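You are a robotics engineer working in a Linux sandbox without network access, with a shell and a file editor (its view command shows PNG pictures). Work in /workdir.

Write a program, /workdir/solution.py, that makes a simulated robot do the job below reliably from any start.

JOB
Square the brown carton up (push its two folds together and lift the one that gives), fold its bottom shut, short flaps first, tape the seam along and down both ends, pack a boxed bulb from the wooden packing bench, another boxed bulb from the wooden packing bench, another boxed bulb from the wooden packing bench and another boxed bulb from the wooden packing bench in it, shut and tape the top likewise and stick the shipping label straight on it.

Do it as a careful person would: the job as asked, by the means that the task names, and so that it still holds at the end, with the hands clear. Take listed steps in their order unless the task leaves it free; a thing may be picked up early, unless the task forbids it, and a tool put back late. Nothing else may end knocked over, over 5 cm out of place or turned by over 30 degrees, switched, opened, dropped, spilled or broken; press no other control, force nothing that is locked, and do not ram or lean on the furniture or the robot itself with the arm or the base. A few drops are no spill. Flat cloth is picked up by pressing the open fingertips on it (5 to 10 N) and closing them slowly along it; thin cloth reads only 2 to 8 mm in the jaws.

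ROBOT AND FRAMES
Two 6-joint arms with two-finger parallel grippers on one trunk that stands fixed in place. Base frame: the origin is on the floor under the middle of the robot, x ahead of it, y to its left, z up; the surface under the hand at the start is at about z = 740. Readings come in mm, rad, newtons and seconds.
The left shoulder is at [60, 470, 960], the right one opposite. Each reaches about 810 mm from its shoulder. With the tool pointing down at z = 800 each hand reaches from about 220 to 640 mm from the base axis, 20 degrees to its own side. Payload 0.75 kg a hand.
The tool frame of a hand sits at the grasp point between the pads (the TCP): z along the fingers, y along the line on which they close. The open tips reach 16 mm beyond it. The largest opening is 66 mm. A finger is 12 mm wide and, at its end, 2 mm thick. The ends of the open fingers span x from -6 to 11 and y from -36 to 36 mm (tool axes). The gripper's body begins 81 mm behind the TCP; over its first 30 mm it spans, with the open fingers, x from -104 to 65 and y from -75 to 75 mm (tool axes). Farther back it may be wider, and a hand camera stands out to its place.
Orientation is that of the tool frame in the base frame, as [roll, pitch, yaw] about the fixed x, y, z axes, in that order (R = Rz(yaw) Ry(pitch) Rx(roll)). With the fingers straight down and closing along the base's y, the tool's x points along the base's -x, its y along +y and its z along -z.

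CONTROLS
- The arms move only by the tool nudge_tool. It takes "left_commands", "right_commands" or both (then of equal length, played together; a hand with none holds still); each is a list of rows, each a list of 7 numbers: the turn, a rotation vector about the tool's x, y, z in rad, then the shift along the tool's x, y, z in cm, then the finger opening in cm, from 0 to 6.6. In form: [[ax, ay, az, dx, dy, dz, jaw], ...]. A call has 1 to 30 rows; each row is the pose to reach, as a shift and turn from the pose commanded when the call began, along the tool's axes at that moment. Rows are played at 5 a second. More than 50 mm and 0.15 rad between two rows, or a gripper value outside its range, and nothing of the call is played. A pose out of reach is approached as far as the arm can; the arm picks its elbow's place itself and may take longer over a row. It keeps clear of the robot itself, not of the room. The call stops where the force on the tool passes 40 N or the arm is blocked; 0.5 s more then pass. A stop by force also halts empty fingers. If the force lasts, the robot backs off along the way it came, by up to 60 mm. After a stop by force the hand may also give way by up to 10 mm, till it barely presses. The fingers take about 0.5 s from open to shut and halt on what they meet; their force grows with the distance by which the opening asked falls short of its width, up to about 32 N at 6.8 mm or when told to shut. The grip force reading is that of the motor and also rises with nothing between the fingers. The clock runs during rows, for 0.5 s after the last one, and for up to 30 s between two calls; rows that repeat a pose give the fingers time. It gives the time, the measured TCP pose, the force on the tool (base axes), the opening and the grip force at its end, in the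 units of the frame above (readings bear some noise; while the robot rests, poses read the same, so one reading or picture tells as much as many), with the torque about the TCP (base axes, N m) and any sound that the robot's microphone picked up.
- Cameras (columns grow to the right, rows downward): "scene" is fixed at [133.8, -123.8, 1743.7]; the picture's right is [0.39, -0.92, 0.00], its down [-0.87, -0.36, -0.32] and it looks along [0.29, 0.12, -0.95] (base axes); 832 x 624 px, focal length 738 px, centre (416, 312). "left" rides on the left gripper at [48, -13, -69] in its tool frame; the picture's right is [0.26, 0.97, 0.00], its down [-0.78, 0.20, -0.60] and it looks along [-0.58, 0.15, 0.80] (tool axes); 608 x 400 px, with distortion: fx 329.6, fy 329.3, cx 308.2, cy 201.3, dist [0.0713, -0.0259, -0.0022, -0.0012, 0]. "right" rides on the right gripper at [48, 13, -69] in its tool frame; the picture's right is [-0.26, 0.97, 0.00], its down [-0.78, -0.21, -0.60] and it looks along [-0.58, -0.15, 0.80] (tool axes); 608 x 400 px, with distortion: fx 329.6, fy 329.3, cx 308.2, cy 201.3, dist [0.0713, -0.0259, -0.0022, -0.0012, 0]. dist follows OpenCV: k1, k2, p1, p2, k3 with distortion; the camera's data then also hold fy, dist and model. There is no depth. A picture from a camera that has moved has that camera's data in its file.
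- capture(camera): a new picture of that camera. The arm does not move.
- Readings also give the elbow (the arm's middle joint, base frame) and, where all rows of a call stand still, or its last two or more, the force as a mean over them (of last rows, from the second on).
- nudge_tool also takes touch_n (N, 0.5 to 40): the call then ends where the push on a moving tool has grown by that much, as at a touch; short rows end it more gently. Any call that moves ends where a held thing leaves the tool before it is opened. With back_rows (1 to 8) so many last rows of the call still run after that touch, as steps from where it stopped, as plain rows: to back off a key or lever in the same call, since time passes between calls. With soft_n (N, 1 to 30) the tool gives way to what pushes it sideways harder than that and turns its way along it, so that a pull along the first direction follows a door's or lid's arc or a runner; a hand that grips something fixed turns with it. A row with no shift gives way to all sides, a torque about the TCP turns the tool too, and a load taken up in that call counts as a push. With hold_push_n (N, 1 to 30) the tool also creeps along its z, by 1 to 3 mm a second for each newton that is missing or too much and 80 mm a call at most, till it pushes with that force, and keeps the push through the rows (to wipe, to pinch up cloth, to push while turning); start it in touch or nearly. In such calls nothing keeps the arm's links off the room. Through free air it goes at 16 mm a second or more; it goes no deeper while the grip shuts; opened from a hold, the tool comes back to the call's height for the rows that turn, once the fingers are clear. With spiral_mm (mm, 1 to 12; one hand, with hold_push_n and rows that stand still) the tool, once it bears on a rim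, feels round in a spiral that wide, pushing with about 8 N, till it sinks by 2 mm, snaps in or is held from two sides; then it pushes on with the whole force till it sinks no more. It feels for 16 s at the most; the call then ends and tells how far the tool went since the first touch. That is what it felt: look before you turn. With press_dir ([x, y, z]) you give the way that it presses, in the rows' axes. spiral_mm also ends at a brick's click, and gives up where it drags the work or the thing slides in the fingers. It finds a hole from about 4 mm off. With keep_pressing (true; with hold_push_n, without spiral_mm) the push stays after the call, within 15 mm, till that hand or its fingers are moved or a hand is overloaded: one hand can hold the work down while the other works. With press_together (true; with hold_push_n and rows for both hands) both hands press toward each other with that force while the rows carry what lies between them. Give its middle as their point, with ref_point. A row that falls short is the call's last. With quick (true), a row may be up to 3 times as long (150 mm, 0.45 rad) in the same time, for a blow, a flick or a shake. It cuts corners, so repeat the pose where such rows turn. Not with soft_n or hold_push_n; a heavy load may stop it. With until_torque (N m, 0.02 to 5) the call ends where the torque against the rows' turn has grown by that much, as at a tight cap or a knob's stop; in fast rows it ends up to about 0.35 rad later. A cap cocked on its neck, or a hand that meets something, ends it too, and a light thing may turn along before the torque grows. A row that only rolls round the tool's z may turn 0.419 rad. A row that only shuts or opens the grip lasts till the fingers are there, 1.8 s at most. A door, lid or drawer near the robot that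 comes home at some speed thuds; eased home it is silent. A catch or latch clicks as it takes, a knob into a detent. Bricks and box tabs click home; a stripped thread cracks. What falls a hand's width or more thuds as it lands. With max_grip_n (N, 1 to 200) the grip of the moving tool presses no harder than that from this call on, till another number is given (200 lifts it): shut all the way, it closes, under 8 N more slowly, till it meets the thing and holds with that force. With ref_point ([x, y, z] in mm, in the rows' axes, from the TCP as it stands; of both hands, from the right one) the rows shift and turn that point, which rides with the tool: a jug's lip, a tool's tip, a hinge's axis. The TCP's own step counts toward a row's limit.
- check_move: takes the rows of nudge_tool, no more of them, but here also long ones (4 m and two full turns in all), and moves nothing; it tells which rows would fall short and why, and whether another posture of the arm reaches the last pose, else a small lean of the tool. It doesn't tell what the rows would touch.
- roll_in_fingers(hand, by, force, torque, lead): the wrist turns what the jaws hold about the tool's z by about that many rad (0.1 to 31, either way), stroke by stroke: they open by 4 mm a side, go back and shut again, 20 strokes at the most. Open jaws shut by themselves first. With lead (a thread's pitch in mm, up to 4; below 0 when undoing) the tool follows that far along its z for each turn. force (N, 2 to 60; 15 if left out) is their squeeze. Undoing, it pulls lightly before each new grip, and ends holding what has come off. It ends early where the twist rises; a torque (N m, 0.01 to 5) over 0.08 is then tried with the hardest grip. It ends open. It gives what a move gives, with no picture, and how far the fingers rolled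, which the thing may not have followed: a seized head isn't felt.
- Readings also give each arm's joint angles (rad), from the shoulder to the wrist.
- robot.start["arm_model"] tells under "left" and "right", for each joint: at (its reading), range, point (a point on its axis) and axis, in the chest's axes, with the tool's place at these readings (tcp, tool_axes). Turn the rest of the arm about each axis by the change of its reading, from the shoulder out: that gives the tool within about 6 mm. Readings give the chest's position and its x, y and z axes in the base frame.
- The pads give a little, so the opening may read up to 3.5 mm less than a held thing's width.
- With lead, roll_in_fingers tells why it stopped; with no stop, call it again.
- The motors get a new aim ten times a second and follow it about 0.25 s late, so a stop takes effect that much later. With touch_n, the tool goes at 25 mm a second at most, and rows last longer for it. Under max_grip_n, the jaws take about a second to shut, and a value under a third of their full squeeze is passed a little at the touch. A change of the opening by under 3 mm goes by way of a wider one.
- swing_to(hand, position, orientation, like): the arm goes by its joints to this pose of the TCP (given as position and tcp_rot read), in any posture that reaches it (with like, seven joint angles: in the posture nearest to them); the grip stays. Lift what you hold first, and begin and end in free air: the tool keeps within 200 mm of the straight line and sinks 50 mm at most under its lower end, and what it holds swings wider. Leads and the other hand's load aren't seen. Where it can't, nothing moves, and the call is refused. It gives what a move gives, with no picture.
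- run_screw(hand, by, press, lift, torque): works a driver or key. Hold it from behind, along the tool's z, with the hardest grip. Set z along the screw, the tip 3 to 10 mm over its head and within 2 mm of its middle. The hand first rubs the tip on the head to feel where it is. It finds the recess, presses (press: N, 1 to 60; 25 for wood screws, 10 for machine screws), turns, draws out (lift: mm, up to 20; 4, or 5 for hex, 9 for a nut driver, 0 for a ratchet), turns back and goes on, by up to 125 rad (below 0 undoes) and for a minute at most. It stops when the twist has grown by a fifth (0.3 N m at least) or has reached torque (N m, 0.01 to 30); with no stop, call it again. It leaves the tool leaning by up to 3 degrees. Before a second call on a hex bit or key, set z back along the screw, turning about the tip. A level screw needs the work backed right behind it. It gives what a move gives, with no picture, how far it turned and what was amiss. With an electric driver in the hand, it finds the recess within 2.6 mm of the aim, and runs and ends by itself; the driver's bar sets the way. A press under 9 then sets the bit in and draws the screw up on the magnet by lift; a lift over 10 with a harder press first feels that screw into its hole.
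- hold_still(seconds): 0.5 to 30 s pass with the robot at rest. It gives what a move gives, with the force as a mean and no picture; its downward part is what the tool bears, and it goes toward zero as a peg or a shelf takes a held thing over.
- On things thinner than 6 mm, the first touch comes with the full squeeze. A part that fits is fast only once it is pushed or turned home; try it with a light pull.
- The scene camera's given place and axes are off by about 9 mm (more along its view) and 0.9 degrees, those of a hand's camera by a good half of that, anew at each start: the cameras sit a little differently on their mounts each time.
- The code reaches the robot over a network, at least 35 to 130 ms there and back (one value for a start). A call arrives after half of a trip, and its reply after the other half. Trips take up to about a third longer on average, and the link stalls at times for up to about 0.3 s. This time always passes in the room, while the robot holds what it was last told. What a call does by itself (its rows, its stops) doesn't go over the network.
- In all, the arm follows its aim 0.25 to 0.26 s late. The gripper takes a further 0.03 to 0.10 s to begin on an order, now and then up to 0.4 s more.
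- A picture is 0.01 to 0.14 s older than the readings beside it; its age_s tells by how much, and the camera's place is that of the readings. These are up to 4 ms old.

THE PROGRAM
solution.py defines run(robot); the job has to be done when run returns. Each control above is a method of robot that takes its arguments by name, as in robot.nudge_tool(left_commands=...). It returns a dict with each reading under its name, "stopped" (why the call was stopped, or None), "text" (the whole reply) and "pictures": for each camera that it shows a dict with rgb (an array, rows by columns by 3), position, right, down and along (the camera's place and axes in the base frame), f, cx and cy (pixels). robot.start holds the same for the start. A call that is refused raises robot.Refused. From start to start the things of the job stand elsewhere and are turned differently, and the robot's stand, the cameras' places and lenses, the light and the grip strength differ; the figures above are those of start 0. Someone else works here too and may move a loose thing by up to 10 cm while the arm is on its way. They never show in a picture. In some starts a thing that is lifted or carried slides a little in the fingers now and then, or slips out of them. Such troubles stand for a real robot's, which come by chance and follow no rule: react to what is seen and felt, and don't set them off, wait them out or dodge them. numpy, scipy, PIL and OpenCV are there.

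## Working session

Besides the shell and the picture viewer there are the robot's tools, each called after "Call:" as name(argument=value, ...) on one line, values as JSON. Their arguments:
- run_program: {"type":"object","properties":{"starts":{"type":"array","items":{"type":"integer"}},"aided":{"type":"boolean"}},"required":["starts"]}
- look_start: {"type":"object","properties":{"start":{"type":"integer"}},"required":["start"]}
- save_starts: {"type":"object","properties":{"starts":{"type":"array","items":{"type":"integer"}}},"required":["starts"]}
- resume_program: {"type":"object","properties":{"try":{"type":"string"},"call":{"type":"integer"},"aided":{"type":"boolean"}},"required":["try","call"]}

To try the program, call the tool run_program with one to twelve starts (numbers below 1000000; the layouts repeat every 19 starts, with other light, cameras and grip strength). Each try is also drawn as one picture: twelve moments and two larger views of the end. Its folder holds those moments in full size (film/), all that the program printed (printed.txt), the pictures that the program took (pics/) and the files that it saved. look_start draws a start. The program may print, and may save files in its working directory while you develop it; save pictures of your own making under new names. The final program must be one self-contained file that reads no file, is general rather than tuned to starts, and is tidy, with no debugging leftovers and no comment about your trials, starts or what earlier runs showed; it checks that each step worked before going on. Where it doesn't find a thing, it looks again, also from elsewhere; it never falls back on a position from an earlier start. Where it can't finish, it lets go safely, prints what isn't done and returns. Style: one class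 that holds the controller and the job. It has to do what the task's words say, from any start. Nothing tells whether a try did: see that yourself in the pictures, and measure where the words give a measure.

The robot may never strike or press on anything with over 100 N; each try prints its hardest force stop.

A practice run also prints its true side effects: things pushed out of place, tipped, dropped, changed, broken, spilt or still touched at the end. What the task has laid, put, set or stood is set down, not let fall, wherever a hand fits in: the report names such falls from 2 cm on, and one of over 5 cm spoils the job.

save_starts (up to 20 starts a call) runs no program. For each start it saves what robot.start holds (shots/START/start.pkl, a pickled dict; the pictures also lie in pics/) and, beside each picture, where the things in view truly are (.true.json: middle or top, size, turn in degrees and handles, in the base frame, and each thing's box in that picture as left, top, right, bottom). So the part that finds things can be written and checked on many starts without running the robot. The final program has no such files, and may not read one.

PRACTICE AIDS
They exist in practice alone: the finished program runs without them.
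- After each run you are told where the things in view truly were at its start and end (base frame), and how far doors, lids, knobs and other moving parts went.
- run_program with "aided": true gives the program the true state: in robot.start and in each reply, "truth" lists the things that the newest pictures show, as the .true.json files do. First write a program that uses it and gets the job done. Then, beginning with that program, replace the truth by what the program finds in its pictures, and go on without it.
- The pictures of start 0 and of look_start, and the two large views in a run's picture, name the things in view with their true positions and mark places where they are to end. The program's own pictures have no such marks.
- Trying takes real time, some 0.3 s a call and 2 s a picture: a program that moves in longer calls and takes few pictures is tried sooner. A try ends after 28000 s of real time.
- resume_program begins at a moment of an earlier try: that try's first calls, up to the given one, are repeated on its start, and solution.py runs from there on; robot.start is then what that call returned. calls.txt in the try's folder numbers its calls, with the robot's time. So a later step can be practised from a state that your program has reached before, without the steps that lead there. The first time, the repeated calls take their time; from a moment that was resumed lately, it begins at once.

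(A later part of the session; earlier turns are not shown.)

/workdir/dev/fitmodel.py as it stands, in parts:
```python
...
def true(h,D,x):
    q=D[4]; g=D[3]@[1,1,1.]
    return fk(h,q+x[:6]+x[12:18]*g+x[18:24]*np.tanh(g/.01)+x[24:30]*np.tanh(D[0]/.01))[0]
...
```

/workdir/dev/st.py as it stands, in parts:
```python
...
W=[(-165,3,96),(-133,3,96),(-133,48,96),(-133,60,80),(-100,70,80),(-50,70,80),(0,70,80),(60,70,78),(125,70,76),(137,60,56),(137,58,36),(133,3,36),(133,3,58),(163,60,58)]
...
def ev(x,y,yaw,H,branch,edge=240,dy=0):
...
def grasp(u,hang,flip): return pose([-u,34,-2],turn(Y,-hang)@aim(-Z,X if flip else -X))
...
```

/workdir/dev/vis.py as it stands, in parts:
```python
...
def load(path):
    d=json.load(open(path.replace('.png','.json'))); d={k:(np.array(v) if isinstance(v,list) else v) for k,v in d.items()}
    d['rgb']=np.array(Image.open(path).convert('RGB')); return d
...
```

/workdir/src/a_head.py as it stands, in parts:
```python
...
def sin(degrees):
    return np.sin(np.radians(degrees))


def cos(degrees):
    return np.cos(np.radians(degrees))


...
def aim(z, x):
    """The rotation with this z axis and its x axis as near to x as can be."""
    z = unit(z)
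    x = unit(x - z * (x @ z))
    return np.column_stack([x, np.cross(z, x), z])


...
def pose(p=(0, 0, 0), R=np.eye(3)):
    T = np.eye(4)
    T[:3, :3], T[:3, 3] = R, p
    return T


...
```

```bash
cd /workdir/dev && cat > st2.py <<'E'
from st import *
def show(x,y,yaw,H,br=1,edge=240):
    m,q=ev(x,y,yaw,H,br,edge); n=len(W)
    print((x,y,yaw),{k:round(v) for k,v in m.items()})
    for i in (0,3,6,8,10,11,12): print('   ',W[i],q[i],q[n+i])
show(365,-128,53,grasp(184,65,0)); show(400,-220,10,grasp(184,60,0)); 
for u,hang,flip in ((184,65,0),(184,55,0),(184,45,0),(226,72,1),(226,78,1),(226,84,1)):
    H=grasp(u,hang,flip)
    for edge in (240,290):
        R=[]
        for x in range(edge+90,edge+211,20):
          for y in (-240,-200,-160,-120):
            for yaw in range(-40,150,5):
                m,q=ev(x,y,yaw,H,1,edge); R.append((min(m.values()),x,y,yaw,min(m,key=m.get)))
        R.sort(reverse=True); print(u,hang,flip,edge,[(round(r[0]),*r[1:]) for r in R[:4]])
show(380,-200,45,grasp(226,76,1))
E
python3 st2.py
```

```text
(365, -128, 53) {'lim': -16, 'reach': 28, 'sing': 152, 'jump': -410, 'plat': 9, 'post': -50, 'leaf': -14, 'foot': 8}
    (-165, 3, 96) [0.29 0.37 1.13 0.34 1.35 2.51] [0.29 0.39 1.37 0.37 1.11 2.41]
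    (-133, 60, 80) [0.57 0.15 1.24 0.   1.28 2.74] [0.57 0.14 1.52 0.   1.01 2.74]
    (0, 70, 80) [ 0.9   0.07  1.32 -0.15  1.32  3.09] [ 0.9   0.05  1.6  -0.17  1.05  3.13]
    (125, 70, 76) [ 1.29  0.16  1.2  -0.37  1.44 -2.85] [ 1.29  0.14  1.5  -0.39  1.19 -2.74]
    (137, 58, 36) [ 1.71  0.65  0.87 -1.    1.82 -2.74] [ 1.71  0.68  1.09 -0.97  1.68 -2.53]
    (133, 3, 36) [ 1.71  0.65  1.06 -0.97  1.71 -2.59] [ 1.71  0.73  1.19 -0.96  1.59 -2.41]
    (133, 3, 58) [ 1.53  0.34  1.29 -0.69  1.46 -2.6 ] [ 1.53  0.39  1.48 -0.73  1.27 -2.44]
(400, -220, 10) {'lim': -7, 'reach': -89, 'sing': 83, 'jump': -394, 'plat': 54, 'post': 120, 'leaf': 108, 'foot': 63}
    (-165, 3, 96) [ 0.   -0.24  1.93  0.22  0.96  2.92] [ 0.   -0.17  2.14  0.28  0.69  2.83]
    (-133, 60, 80) [ 0.46 -0.22  1.7  -0.31  1.21 -2.86] [ 0.46 -0.21  1.95 -0.36  0.95 -2.76]
    (0, 70, 80) [ 0.83 -0.01  1.44 -0.45  1.39 -2.52] [ 0.83 -0.01  1.71 -0.48  1.15 -2.4 ]
    (125, 70, 76) [ 1.09  0.41  0.86 -0.56  1.69 -2.41] [ 1.09  0.36  1.21 -0.56  1.43 -2.25]
    (137, 58, 36) [ 1.3   1.06  0.2  -1.13  2.16 -2.83] [ 1.3   1.18  0.2  -1.06  2.11 -2.71]
    (133, 3, 36) [ 1.3   1.14  0.2  -1.08  2.12 -2.75] [ 1.3   1.26  0.2  -1.03  2.06 -2.63]
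    (133, 3, 58) [ 1.22  0.95  0.23 -0.82  2.   -2.59] [ 1.22  0.8   0.8  -0.73  1.7  -2.29]
184 65 0 240 [(-59, 330, -240, 130, 'reach'), (-62, 330, -240, 135, 'reach'), (-65, 330, -240, 140, 'reach'), (-66, 330, -240, 145, 'reach')]
184 65 0 290 [(-89, 380, -240, 120, 'reach'), (-94, 380, -240, 125, 'reach'), (-98, 380, -240, 130, 'reach'), (-100, 400, -240, 115, 'reach')]
184 55 0 240 [(-54, 330, -240, 130, 'reach'), (-59, 330, -240, 125, 'lim'), (-59, 330, -240, 135, 'reach'), (-63, 330, -240, 140, 'reach')]
184 55 0 290 [(-76, 380, -240, 115, 'reach'), (-83, 380, -240, 120, 'reach'), (-85, 400, -240, 110, 'reach'), (-90, 380, -240, 125, 'reach')]
184 45 0 240 [(-43, 330, -240, 125, 'lim'), (-49, 330, -240, 130, 'reach'), (-50, 350, -240, 120, 'reach'), (-55, 330, -240, 135, 'reach')]
184 45 0 290 [(-58, 380, -240, 110, 'reach'), (-65, 400, -240, 105, 'reach'), (-68, 380, -240, 115, 'reach'), (-70, 380, -200, 110, 'reach')]
226 72 1 240 [(-17, 390, -200, 45, 'post'), (-18, 370, -240, 35, 'reach'), (-19, 350, -240, 35, 'reach'), (-19, 390, -240, 35, 'reach')]
226 72 1 290 [(-7, 440, -240, 40, 'post'), (-10, 420, -240, 40, 'post'), (-17, 420, -200, 45, 'post'), (-17, 400, -200, 45, 'post')]
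226 78 1 240 [(-19, 390, -200, 45, 'reach'), (-19, 390, -240, 40, 'lim'), (-19, 410, -240, 40, 'leaf'), (-25, 370, -240, 40, 'lim')]
226 78 1 290 [(-10, 420, -240, 40, 'lim'), (-16, 400, -240, 40, 'lim'), (-18, 440, -240, 40, 'reach'), (-18, 400, -200, 45, 'reach')]
226 84 1 240 [(-19, 390, -240, 45, 'post'), (-26, 330, -240, 75, 'plat'), (-29, 410, -240, 40, 'lim'), (-31, 390, -200, 50, 'post')]
226 84 1 290 [(-19, 400, -240, 45, 'post'), (-24, 380, -240, 45, 'foot'), (-26, 420, -240, 40, 'lim'), (-30, 420, -240, 45, 'reach')]
(380, -200, 45) {'lim': -9, 'reach': -14, 'sing': 223, 'jump': 138, 'plat': 37, 'post': -26, 'leaf': -6, 'foot': 26}
    (-165, 3, 96) [ 0.14  0.41  0.88  0.23  1.71 -0.58] [ 0.14  0.37  1.22  0.23  1.42 -0.65]
    (-133, 60, 80) [ 0.45  0.19  1.   -0.08  1.66 -0.38] [ 0.45  0.12  1.38 -0.08  1.36 -0.35]
    (0, 70, 80) [ 0.8   0.11  1.07 -0.17  1.71 -0.06] [ 0.8   0.04  1.43 -0.17  1.42 -0.01]
    (125, 70, 76) [ 1.19  0.24  0.9  -0.33  1.85  0.26] [ 1.19  0.16  1.3  -0.32  1.55  0.36]
    (137, 58, 36) [ 1.63  0.96  0.2  -1.11  2.24  0.1 ] [ 1.63  0.83  0.71 -0.9   2.03  0.48]
    (133, 3, 36) [ 1.63  0.82  0.64 -0.93  2.08  0.41] [ 1.63  0.83  0.89 -0.84  1.91  0.63]
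    (133, 3, 58) [ 1.45  0.41  1.02 -0.61  1.81  0.48] [ 1.45  0.41  1.29 -0.59  1.59  0.63]
```

```bash
cd /workdir; ls runs/05[2-7]*/pics | head -70 | tr '\n' ' '; ls runs/03[0-9]*/pics runs/04[0-8]*/pics | grep -v json | grep -v scene | tr '\n' ' ' | cut -c1-1500; ls pics | head; cat dev/m.py
```

```text
runs/052_start10/pics: 182_scene.json 182_scene.png 192_scene.json 192_scene.png 195_scene.json 195_scene.png 197_scene.json 197_scene.png 199_scene.json 199_scene.png 201_scene.json 201_scene.png 203_scene.json 203_scene.png 208_scene.json 208_scene.png 210_scene.json 210_scene.png 212_scene.json 212_scene.png 214_scene.json 214_scene.png 216_scene.json 216_scene.png 218_scene.json 218_scene.png 220_scene.json 220_scene.png 222_scene.json 222_scene.png  runs/053_start10/pics: 195_scene.json 195_scene.png 199_scene.json 199_scene.png 201_scene.json 201_scene.png 203_scene.json 203_scene.png 205_scene.json 205_scene.png 207_scene.json 207_scene.png 212_scene.json 212_scene.png 214_scene.json 214_scene.png 216_scene.json 216_scene.png 218_scene.json 218_scene.png 220_scene.json 220_scene.png 222_scene.json 222_scene.png 224_scene.json 224_scene.png 226_scene.json 226_scene.png  runs/054_start10/pics: 183_scene.json 183_scene.png 193_scene.json 193_scene.png 197_scene.json 197_scene.png 199_scene.json runs/030_start10/pics:  runs/031_start10/pics:  runs/032_start10/pics:  runs/033_start10/pics:  runs/034_start10/pics:  runs/035_start10/pics:  runs/036_start10/pics:  runs/037_start10/pics:  runs/038_start10/pics: 171_left.png 175_left.png 180_left.png 183_left.png 186_left.png  runs/039_start10/pics: 186_left.png  runs/040_start10/pics: 187_left.png  runs/041_start10/pics: 173_right.png 190_right.png 196_right.png  runs/042_start10/pics:  runs/044_start10/pics:  runs/045_start10/pics: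  runs/046_start10/pics:  runs/047_start10/pics:  runs/048_start10/pics: 192_left.png 194_left.png 196_left.png 198_left.png 200_left.png 203_left.png 205_left.png 207_left.png 
#!/usr/bin/env python3
import sys,glob,os
from PIL import Image, ImageDraw
# m.py run cols scale crop|- ids... (ids: number, 'all', 'scene', 'left', 'right', or a file name in the run)
run,cols,sc,crop=sys.argv[1],int(sys.argv[2]),float(sys.argv[3]),sys.argv[4]
d=sorted(glob.glob(f'/workdir/runs/{run}_*'))[0] if run!='last' else sorted(glob.glob('/workdir/runs/*'))[-1]
if os.path.exists('/tmp/m.png'): os.remove('/tmp/m.png')
fs=[]
for i in sys.argv[5:]:
    if i.isdigit(): fs+=glob.glob(f'{d}/pics/{int(i):03d}_*.png')
    elif i=='all': fs+=sorted(glob.glob(f'{d}/pics/*.png'))
    elif i in('scene','left','right'): fs+=sorted(glob.glob(f'{d}/pics/*{i}.png'))
    else: fs+=sorted(glob.glob(f'{d}/{i}'))
ims=[]
for f in fs:
    im=Image.open(f).convert('RGB')
    if f.endswith(('_left.png','_right.png')): im=im.rotate(180)
    elif crop!='-': im=im.crop(tuple(int(x) for x in crop.split(',')))
    im=im.resize((int(im.width*sc),int(im.height*sc)),Image.LANCZOS)
    ImageDraw.Draw(im).text((3,3),f.split('/')[-1],fill=(255,255,0)); ims.append(im)
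w=max(i.width for i in ims); h=max(i.height for i in ims)
W=Image.new('RGB',(w*min(cols,len(ims)),h*((len(ims)+cols-1)//cols)))
for j,im in enumerate(ims): W.paste(im,((j%cols)*w,(j//cols)*h))
W.save('/tmp/m.png'); print(W.size)
```

```bash
cd /workdir; cat dev/mock.py; cat runs/057*/log.txt | head -60
```

```text
# kinematic stand-in: python3 mock.py [start | run:time]
import sys,pickle,os,json,copy,numpy as np
from scipy.spatial.transform import Rotation as Rot
L={}; exec(open('/workdir/dev/lib.py').read().replace("_log=open(","_log=None and open("),L); pose,ik,fk=L['pose'],L['ik'],L['fk']
class Mock:
    class Refused(Exception): pass
    def __init__(s,st,truth):
        s.start=st; st['truth']=s.truth=truth; s.t=st['time']; s.n=0
        s.T={h:pose(st[h+'_position'],Rot.from_euler('xyz',st[h+'_tcp_rot']).as_matrix()) for h in('left','right')}
        s.q={h:np.delete(st[h+'_joint angles'],2) for h in s.T}; s.j={h:st[h+'_opening'] for h in s.T}
    def reply(s,text='',pic=None):
        r={'stopped':None,'text':text,'time':s.t,'truth':s.truth,'pictures':{pic:dict(PICS[pic])} if pic else {}}; s.n+=1
        for h,T in s.T.items():
            r.update({h+'_position':list(T[:3,3]),h+'_tcp_rot':list(Rot.from_matrix(T[:3,:3]).as_euler('xyz')),h+'_ft_force':[0,0,0],h+'_moment':[0,0,0],h+'_opening':s.j[h],h+'_gripper_force':0,h+'_joint angles':list(np.insert(s.q[h],2,0))})
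        return r
    def nudge_tool(s,left_commands=None,right_commands=None,**kw):
        text=''; json.dumps([left_commands,right_commands,kw])
        assert not(left_commands and right_commands) or len(left_commands)==len(right_commands)
        for h,rows in (('left',left_commands),('right',right_commands)):
            if not rows: continue
            assert len(rows)<=30; T0=s.T[h]
            for i,r in enumerate(rows):
                T=T0@pose(np.array(r[3:6])*10,Rot.from_rotvec(r[:3]).as_matrix()); D=L['inv'](s.T[h])@T
                assert np.linalg.norm(D[:3,3])<=50 and np.linalg.norm(L['rotvec'](D[:3,:3]))<=.15 and 0<=r[6]<=6.6,(h,i,D,r)
                qs=ik(h,T); q=min(qs,key=lambda q:np.abs(q-s.q[h]).max()) if qs else None
                if q is None or np.abs(q-s.q[h]).max()>.9: print('MOCK',h,'out of reach',i,T[:3,3].round(),s.q[h].round(2),q); text=h+' hand out of reach'; break
                s.T[h]=T; s.q[h]=q; s.j[h]=r[6]*10
        s.t+=.2*len(left_commands or right_commands)+.6
        return s.reply(text)
    def swing_to(s,hand,position,orientation,like=None):
        T=pose(position,Rot.from_euler('xyz',orientation).as_matrix()); ref=np.delete(like,2) if like is not None else s.q[hand]
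        s.q[hand]=min(ik(hand,T),key=lambda q:np.abs(q-ref).sum()); s.T[hand]=T; s.t+=3; return s.reply()
    def capture(s,camera): return s.reply(pic=camera)
    def hold_still(s,seconds): s.t+=seconds; return s.reply()
a=sys.argv[1] if len(sys.argv)>1 else '10'
k=a if a.isdigit() else '10'
st=pickle.load(open(f'/workdir/shots/{k}/start.pkl','rb')); PICS=st['pictures']
truth=json.load(open(f'/workdir/shots/{k}/pics/000_scene.true.json'))['things']
if '@' in a: st['time']=float(a[1:])
if ':' in a:
    import glob
    run,t=a.split(':'); rec=pickle.load(open(glob.glob(f'/workdir/runs/{run}_*/rec.pkl')[0],'rb'))
    r=[x for x in (y[1] for y in rec) if x['time']<=float(t)+.1][-1]; st=dict(r,pictures=PICS); truth=r.get('truth',[])
os.makedirs('/tmp/mock',exist_ok=True); os.chdir('/tmp/mock')
G={'__name__':'s'}; exec(compile(open('/workdir/solution.py').read(),'solution.py','exec'),G)
m=Mock(st,truth); G['run'](m); print('mock done',m.n,'calls',round(m.t-st['time']),'s')
F 3.1 23.1 [-2.4, 0.8, -3.5]
F 3.6 23.5 [-2.6, 0.4, -2.3]
   >> heard: rip
F 4.1 23.8 [-3.1, -0.8, -3.8]
4.1 54 23.8 [-3.1, -0.8, -3.8]
   T: bbf=90 carton[318 -192 876]y-37t90 fbf=90 label[575 215 815]y-90t0 lbf=90 ltf=1 lw=90 rbf=90
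   c [-3 0 0] 0.2 roller [-6 136 48] hang,pry,twist [47 7 -3] at [-197 32 -12] lean 39
4.1 42 23.8 [-2.9, 2.4, -2.5]
   c [-3 0 0] 0.2 roller [-7 137 36] hang,pry,twist [46 8 -4] at [-197 32 -12] lean 39
4.1 30 23.8 [-2.3, 1.1, -3.1]
   c [-3 0 0] 0.2 roller [-6 135 25] hang,pry,twist [46 7 -4] at [-197 32 -12] lean 39
4.1 18 23.8 [-3.0, 3.0, -3.7]
   c [-3 0 0] 0.2 roller [-5 137 11] hang,pry,twist [46 8 -4] at [-197 32 -12] lean 40
4.1 6 23.8 [-3.5, 2.8, -1.8]
   c [-3 0 0] 0.2 roller [-6 135 1] hang,pry,twist [46 7 -4] at [-197 32 -12] lean 39
   >> heard: snap
   c [-3 0 0] 0.2 roller [-5 148 -1] hang,pry,twist [46 7 -4] at [-196 32 -13] lean 62
   T: carton[318 -191 876]y-37t90 ftf=0
```

```bash
cd /workdir; python3 dev/m.py 048 3 0.8 - left; cp /tmp/m.png /tmp/m1.png; python3 dev/m.py 041 3 0.8 - right
```

```text
(1458, 960)
(1458, 320)
```

View /tmp/m1.png

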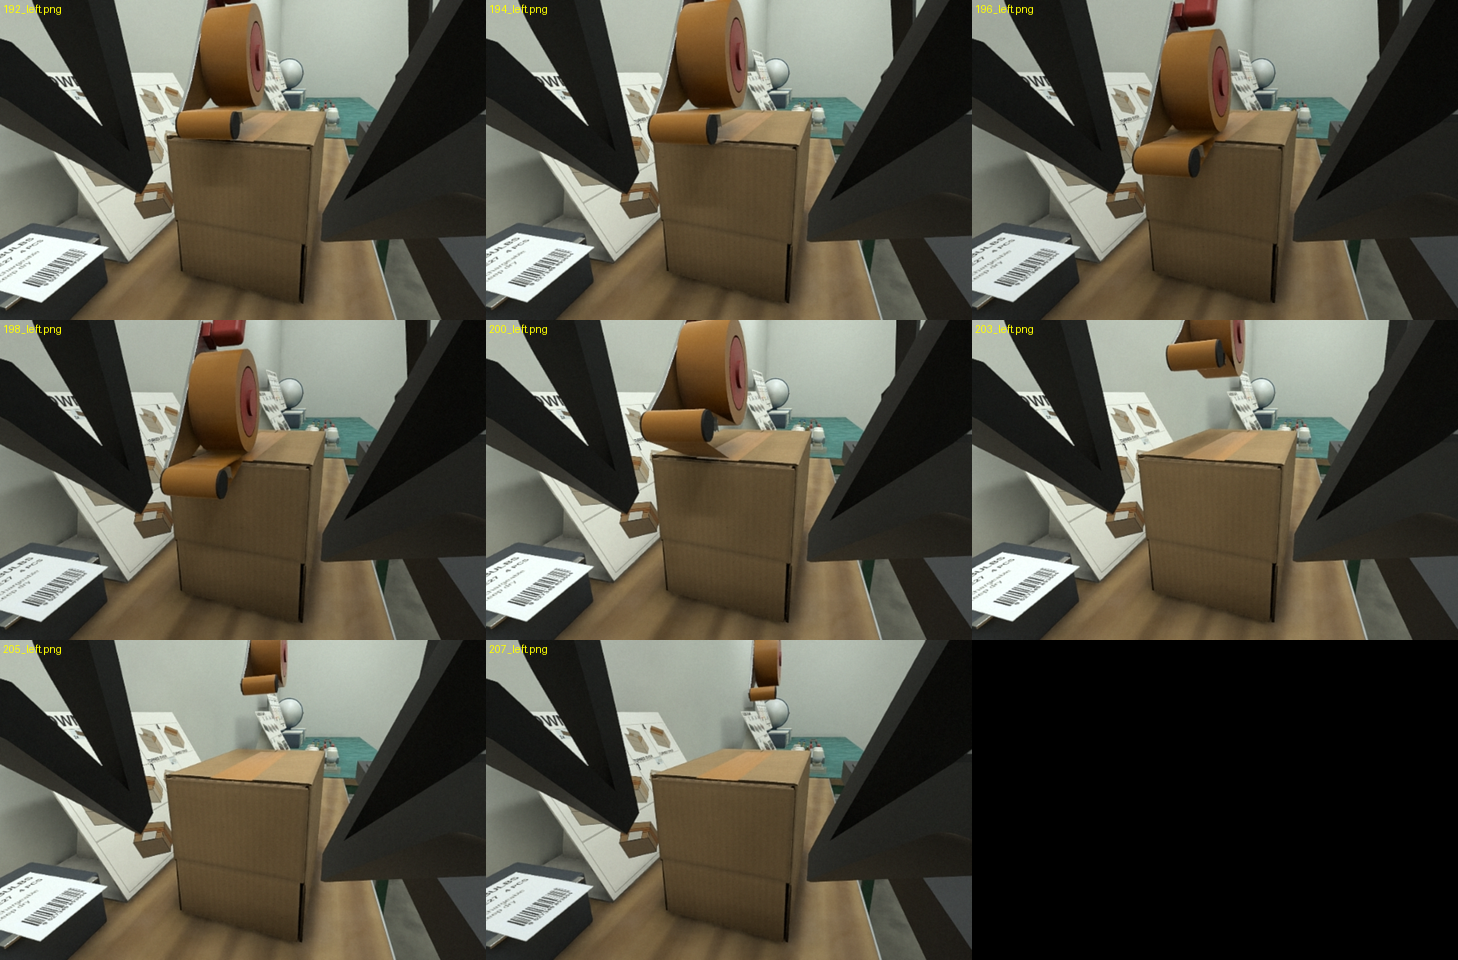

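```bash
cd /workdir/dev && cat > st3.py <<'E'
import st
from st import *
def setW(l2):
    st.W=[(-150,3,95),(-133,3,95),(-133,48,95),(-133,60,80),(-100,70,80),(-50,70,80),(0,70,80),(60,70,78),(125,70,76),(137,60,56),(135,50,l2+8),(133,30,l2+2),(133,3,l2),(133,3,58),(163,60,58)]
    st.G0=np.array([pose([0,y,z],aim(-X,-Y*cos(l)-Z*sin(l))) for y,z,l in st.W])
def show(x,y,yaw,H,br=1,edge=240):
    m,q=ev(x,y,yaw,H,br,edge); n=len(st.W)
    print((x,y,yaw),{k:round(v) for k,v in m.items()})
    for i in (0,2,3,8,10,11,12): print('   ',st.W[i],q[i],q[n+i])
for u,hang,l2 in ((218,74,38),(218,68,38),(210,60,30),(180,46,24)):
    H=grasp(u,hang,1); setW(l2)
    for edge in (240,290):
      for y in (-220,-170,-128):
        R=[]
        for x in range(edge+90,edge+211,10):
            for yaw in range(10,100,3):
                m,q=ev(x,y,yaw,H,1,edge); m.pop('post'); R.append((min(m.values()),x,y,yaw,min(m,key=m.get)))
        R.sort(reverse=True); print(u,hang,edge,[(round(r[0]),*r[1:]) for r in R[:3]])
setW(38); show(370,-200,52,grasp(218,72,1))
E
python3 st3.py; python3 - <<'E'
import json,glob
for k in range(19):
    T=json.load(open(f'/workdir/shots/{k}/pics/000_scene.true.json'))['things']
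    o={}
    for t in T:
        if t['name'] in('red tape gun','carton leaflet','label feeder','brown carton','wooden packing bench'): o[t['name'].split()[-1]]=([int(v) for v in t.get('centre',t.get('top'))[:2]],round(t['yaw']))
    print(k,o)
E
```

```text
218 74 240 [(17, 370, -220, 43, 'foot'), (14, 370, -220, 46, 'leaf'), (13, 380, -220, 43, 'leaf')]
218 74 240 [(3, 360, -170, 52, 'foot'), (2, 360, -170, 49, 'reach'), (2, 370, -170, 49, 'reach')]
218 74 240 [(-6, 360, -128, 55, 'reach'), (-7, 350, -128, 58, 'foot'), (-7, 350, -128, 55, 'foot')]
218 74 290 [(7, 420, -220, 43, 'reach'), (7, 410, -220, 43, 'foot'), (5, 410, -220, 46, 'foot')]
218 74 290 [(-6, 400, -170, 49, 'foot'), (-10, 410, -170, 49, 'reach'), (-10, 400, -170, 52, 'reach')]
218 74 290 [(-20, 390, -128, 52, 'reach'), (-21, 400, -128, 52, 'reach'), (-22, 390, -128, 55, 'reach')]
218 68 240 [(21, 380, -220, 40, 'reach'), (19, 370, -220, 40, 'foot'), (17, 370, -220, 43, 'foot')]
218 68 240 [(6, 370, -170, 46, 'reach'), (5, 360, -170, 46, 'foot'), (5, 370, -170, 49, 'leaf')]
218 68 240 [(0, 360, -128, 55, 'leaf'), (-2, 360, -128, 52, 'reach'), (-3, 370, -128, 52, 'leaf')]
218 68 290 [(17, 420, -220, 40, 'reach'), (17, 420, -220, 43, 'foot'), (16, 430, -220, 40, 'reach')]
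218 68 290 [(5, 410, -170, 46, 'reach'), (4, 410, -170, 49, 'foot'), (4, 420, -170, 46, 'reach')]
218 68 290 [(-7, 400, -128, 52, 'foot'), (-11, 410, -128, 52, 'reach'), (-12, 400, -128, 55, 'reach')]
210 60 240 [(5, 410, -220, 34, 'plat'), (5, 400, -220, 37, 'plat'), (5, 400, -220, 34, 'plat')]
210 60 240 [(5, 380, -170, 43, 'plat'), (5, 370, -170, 49, 'plat'), (5, 370, -170, 46, 'plat')]
210 60 240 [(5, 370, -128, 49, 'plat'), (-1, 360, -128, 49, 'plat'), (-2, 360, -128, 55, 'plat')]
210 60 290 [(10, 440, -220, 34, 'reach'), (9, 450, -220, 34, 'reach'), (7, 460, -220, 34, 'reach')]
210 60 290 [(5, 430, -170, 43, 'plat'), (5, 420, -170, 49, 'plat'), (5, 420, -170, 46, 'plat')]
210 60 290 [(5, 420, -128, 49, 'plat'), (4, 410, -128, 49, 'foot'), (3, 410, -128, 52, 'foot')]
180 46 240 [(9, 430, -220, 25, 'foot'), (6, 410, -220, 22, 'reach'), (5, 420, -220, 22, 'reach')]
180 46 240 [(1, 430, -170, 31, 'leaf'), (-8, 420, -170, 31, 'plat'), (-9, 440, -170, 31, 'leaf')]
180 46 240 [(-24, 430, -128, 37, 'plat'), (-29, 440, -128, 37, 'leaf'), (-30, 420, -128, 34, 'lim')]
180 46 290 [(23, 460, -220, 28, 'plat'), (20, 450, -220, 28, 'plat'), (19, 440, -220, 25, 'reach')]
180 46 290 [(7, 460, -170, 34, 'plat'), (5, 450, -170, 31, 'reach'), (3, 460, -170, 31, 'reach')]
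180 46 290 [(0, 460, -128, 37, 'reach'), (-4, 450, -128, 37, 'plat'), (-8, 460, -128, 40, 'leaf')]
(370, -200, 52) {'lim': 68, 'reach': 24, 'sing': 199, 'jump': 164, 'plat': 13, 'post': -54, 'leaf': -3, 'foot': 13}
    (-150, 3, 95) [ 0.19  0.36  1.    0.27  1.59 -0.67] [ 0.19  0.34  1.3   0.28  1.32 -0.74]
    (-133, 48, 95) [ 0.22  0.37  0.83  0.27  1.74 -0.6 ] [ 0.22  0.3   1.22  0.26  1.44 -0.68]
    (-133, 60, 80) [ 0.44  0.14  1.11 -0.01  1.53 -0.5 ] [ 0.44  0.09  1.45 -0.01  1.25 -0.49]
    (125, 70, 76) [ 1.22  0.06  1.19 -0.32  1.65  0.21] [ 1.22  0.01  1.53 -0.33  1.38  0.3 ]
    (135, 50, 46) [ 1.65  0.39  1.09 -0.81  1.86  0.45] [ 1.65  0.4   1.34 -0.77  1.67  0.64]
    (133, 30, 40) [ 1.7   0.46  1.13 -0.87  1.86  0.52] [ 1.7   0.51  1.33 -0.83  1.7   0.7 ]
    (133, 3, 38) [ 1.71  0.5   1.19 -0.87  1.82  0.59] [ 1.71  0.57  1.35 -0.84  1.67  0.76]
0 {'feeder': ([601, 115], -90), 'leaflet': ([642, -190], -90)}
1 {'carton': ([443, -229], -88), 'leaflet': ([692, -240], -90)}
2 {'carton': ([418, -231], -100), 'feeder': ([634, 73], -104)}
3 {'carton': ([435, -98], -97), 'feeder': ([688, 197], -77)}
4 {'carton': ([390, -140], -90), 'leaflet': ([642, -190], -90)}
5 {'carton': ([429, -100], -107), 'leaflet': ([692, -140], -90)}
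6 {'carton': ([376, -199], -84)}
7 {'carton': ([390, -126], -103), 'leaflet': ([647, -188], -90)}
8 {'carton': ([385, -109], -82), 'leaflet': ([694, -125], -90)}
9 {'carton': ([405, -106], -78), 'feeder': ([615, 141], -89)}
10 {'carton': ([390, -40], -90), 'feeder': ([601, 215], -90)}
11 {'carton': ([364, -122], -74), 'feeder': ([671, 212], -98)}
12 {'carton': ([361, -160], -74), 'feeder': ([655, 134], -91)}
13 {'carton': ([390, -117], -80), 'leaflet': ([692, -153], -92)}
14 {'carton': ([440, -90], -90), 'feeder': ([651, 165], -90)}
15 {'carton': ([390, -140], -90), 'feeder': ([601, 115], -90)}
16 {'carton': ([416, -228], -80), 'feeder': ([655, 109], -67)}
17 {'carton': ([402, -194], -99)}
18 {'carton': ([390, -140], -90), 'feeder': ([601, 115], -90)}
```

```bash
cd /workdir; grep -n "^def go" -A22 runs/051*/solution.py; grep -n "^def go" -A12 runs/055*/solution.py; sed -n 120,146p runs/051*/calls.txt; tail -22 runs/051*/log.txt | cut -c1-170
```

```text
125:def goal(T, force=(0, 0, 0), jaw=None, point=None):
126-    """A tool pose, the force that the tool exerts there (at point, else the TCP), and the jaw."""
127-    lever = np.zeros(3) if point is None else (point - T[:3, 3]) / 1000
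128-    return T, np.r_[force, np.cross(lever, force)], jaw
129-
130-
131-def forward(hand, q):
132-    """The tool pose at these joint angles, and each joint's place and axis."""
133-    roll = -SIDE[hand] * Z
134-    T = pose([60, 470 * SIDE[hand], 960])
135-    points, axes = [], []
136-    for angle, axis, link in zip(q, (roll, Y, Y, roll, Y, roll), LINKS):
137-        points.append(T[:3, 3])
138-        axes.append(T[:3, :3] @ axis)
139-        R = from_rotvec(axis * angle)
140-        T = T @ pose(R @ link, R)
141-    return T, np.array(points), np.array(axes)
142-
143-
144-def solve(hand, T, margin=0.0):
145-    """The joint angles for a tool pose, with the wrist bent forward; None if out of reach."""
146-    side = SIDE[hand]
147-    wrist = T[:3, 3] - LINKS[4:, 2].sum() * T[:3, 2] - [60, 470 * side, 960]
--
504:def go(s):
505-    s.offset={'left':np.array([14,3,1,-45,-2,-21])/1e3,'right':np.array([-10,0,0,19,9,-3])/1e3}; s.near_edge=240
506-    s.jaw={'left':66,'right':66}
507-    for h in HANDS: s.synchronise(h)
508-    s.move('left',shifted(s.aimed('left'),20*Z),shifted(s.aimed('left'),[0,0,100]),speed=60); s.park()
509-    s.carton=flat(389,-8,876,0); s.carton=s.true_carton(); say(s.carton[:3,3],yaw_of(s.carton))
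510-    s.shift_carton(s.station()); s.park('right'); s.carton=s.true_carton(); say(s.carton[:3,3],yaw_of(s.carton),s.station()[:3,3])
511-    s.swing({'left':s.on_top(0,70,90,-1,80)[0]}); s.cap('left')
512-    s.move('left',s.on_top(0,70,90,-1),s.on_top(0,70,90,-1,force=12),speed=40); s.cap()
513-    G=flat(424,-448,769,5); s.gun=G@pose([142,-51,0])
514-    s.take_gun(); s.cap(); s.cap('right'); say(s.truth.get('red tape gun'))
515-    s.run_tape()
126:def goal(T, force=(0, 0, 0), jaw=None, point=None):
127-    """A tool pose, the force that the tool exerts there (at point, else the TCP), and the jaw."""
128-    lever = np.zeros(3) if point is None else (point - T[:3, 3]) / 1000
129-    return T, np.r_[force, np.cross(lever, force)], jaw
130-
131-
132-def forward(hand, q):
133-    """The tool pose at these joint angles, and each joint's place and axis."""
134-    roll = -SIDE[hand] * Z
135-    T = pose([60, 470 * SIDE[hand], 960])
136-    points, axes = [], []
137-    for angle, axis, link in zip(q, (roll, Y, Y, roll, Y, roll), LINKS):
138-        points.append(T[:3, 3])
--
546:def go(s):
547-    s.resume('051_start10'); s.QUIET=True
548-    G=flat(424,-448,769,5); s.gun=G@pose([142,-51,0])
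549-    s.take_gun(); s.QUIET=False
550-    s.run_tape(); s.QUIET=True; s.put_gun_back(); s.park(); s.cap(); say(s.truth.get('red tape gun'))
551-    for h,y in (('left',1),('right',-1)):
552-        s.view(h,place(s.carton,[-60*y if y>0 else -120,y*260,130]),place(s.carton,[0,y*120,30]))
120 230.3 s nudge_tool
121 230.4 s capture
122 231.9 s nudge_tool
123 235.3 s nudge_tool
124 237.8 s nudge_tool
125 237.9 s capture
126 238.8 s swing_to
127 239.7 s swing_to
128 242.1 s nudge_tool
129 247.2 s nudge_tool
130 247.4 s capture
131 252.1 s nudge_tool
132 253.3 s nudge_tool
133 255.2 s nudge_tool
134 258.9 s nudge_tool
135 261.3 s nudge_tool
136 262.8 s nudge_tool
137 269.4 s nudge_tool
138 269.6 s capture
139 270.8 s nudge_tool
140 270.9 s capture
141 274.4 s nudge_tool
142 274.5 s capture
143 281.2 s nudge_tool
144 283.1 s nudge_tool
145 285.5 s nudge_tool
146 287.0 s nudge_tool
t332.4 run_tape:391 r [321 -86 1130] e[-12 8 -11] F[-1 -2 -3] j21.8
   T: carton[280 -124 876]y-29t90 gun[328 -128 1082]y-95t70 lw=90
   >> heard: snap
   carton moved [31 83 0] 7.8 roller in carton [-102 -19 63] grip [34 2 -16 2 -11]
t339.2 run_tape:393 r [167 24 1080] e[-2 -6 -12] F[-1 -5 -4] j21.8
   T: gun[184 -33 1057]y-72t69
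t340.2 run_tape:393 r [156 32 1077] e[-12 1 -15] F[1 -6 -5] j21.8
   T: gun[175 -27 1055]y-71t69
   carton moved [31 83 0] 7.8 roller in carton [-114 91 52] grip [27 2 -17 3 -11]
t343.5 run_tape:395 r [180 30 1082] e[20 -7 1] F[0 2 -4] j21.8
   T: gun[199 -29 1065]y-69t72
   carton moved [31 83 0] 7.8 roller in carton [-104 56 67] grip [28 2 -17 5 -11]
t346.5 run_tape:397 r [180 30 1029] e[21 -7 3] F[-1 0 0] j21.8
   T: gun[190 -32 1022]y-80t68
   T: gun[190 -32 1021]y-80t68
   carton moved [31 83 0] 7.8 roller in carton [-140 70 41] grip [15 0 -17 -2 -9]
t348.9 run_tape:399 r [226 -3 1061] e[26 -9 1] F[0 4 -3] j21.8
   T: gun[234 -62 1038]y-86t62
   carton moved [31 83 0] 7.8 roller in carton [-134 49 38] grip [17 0 -17 -1 -10]
t352.7 run_tape:401 r [176 25 1177] e[0 0 2] F[1 -5 -7] j21.8
   T: fbf=89 gun[201 -21 1136]y-52t81
   carton moved [31 83 0] 7.8 roller in carton [-49 93 113] grip [43 3 -17 5 -15]
```

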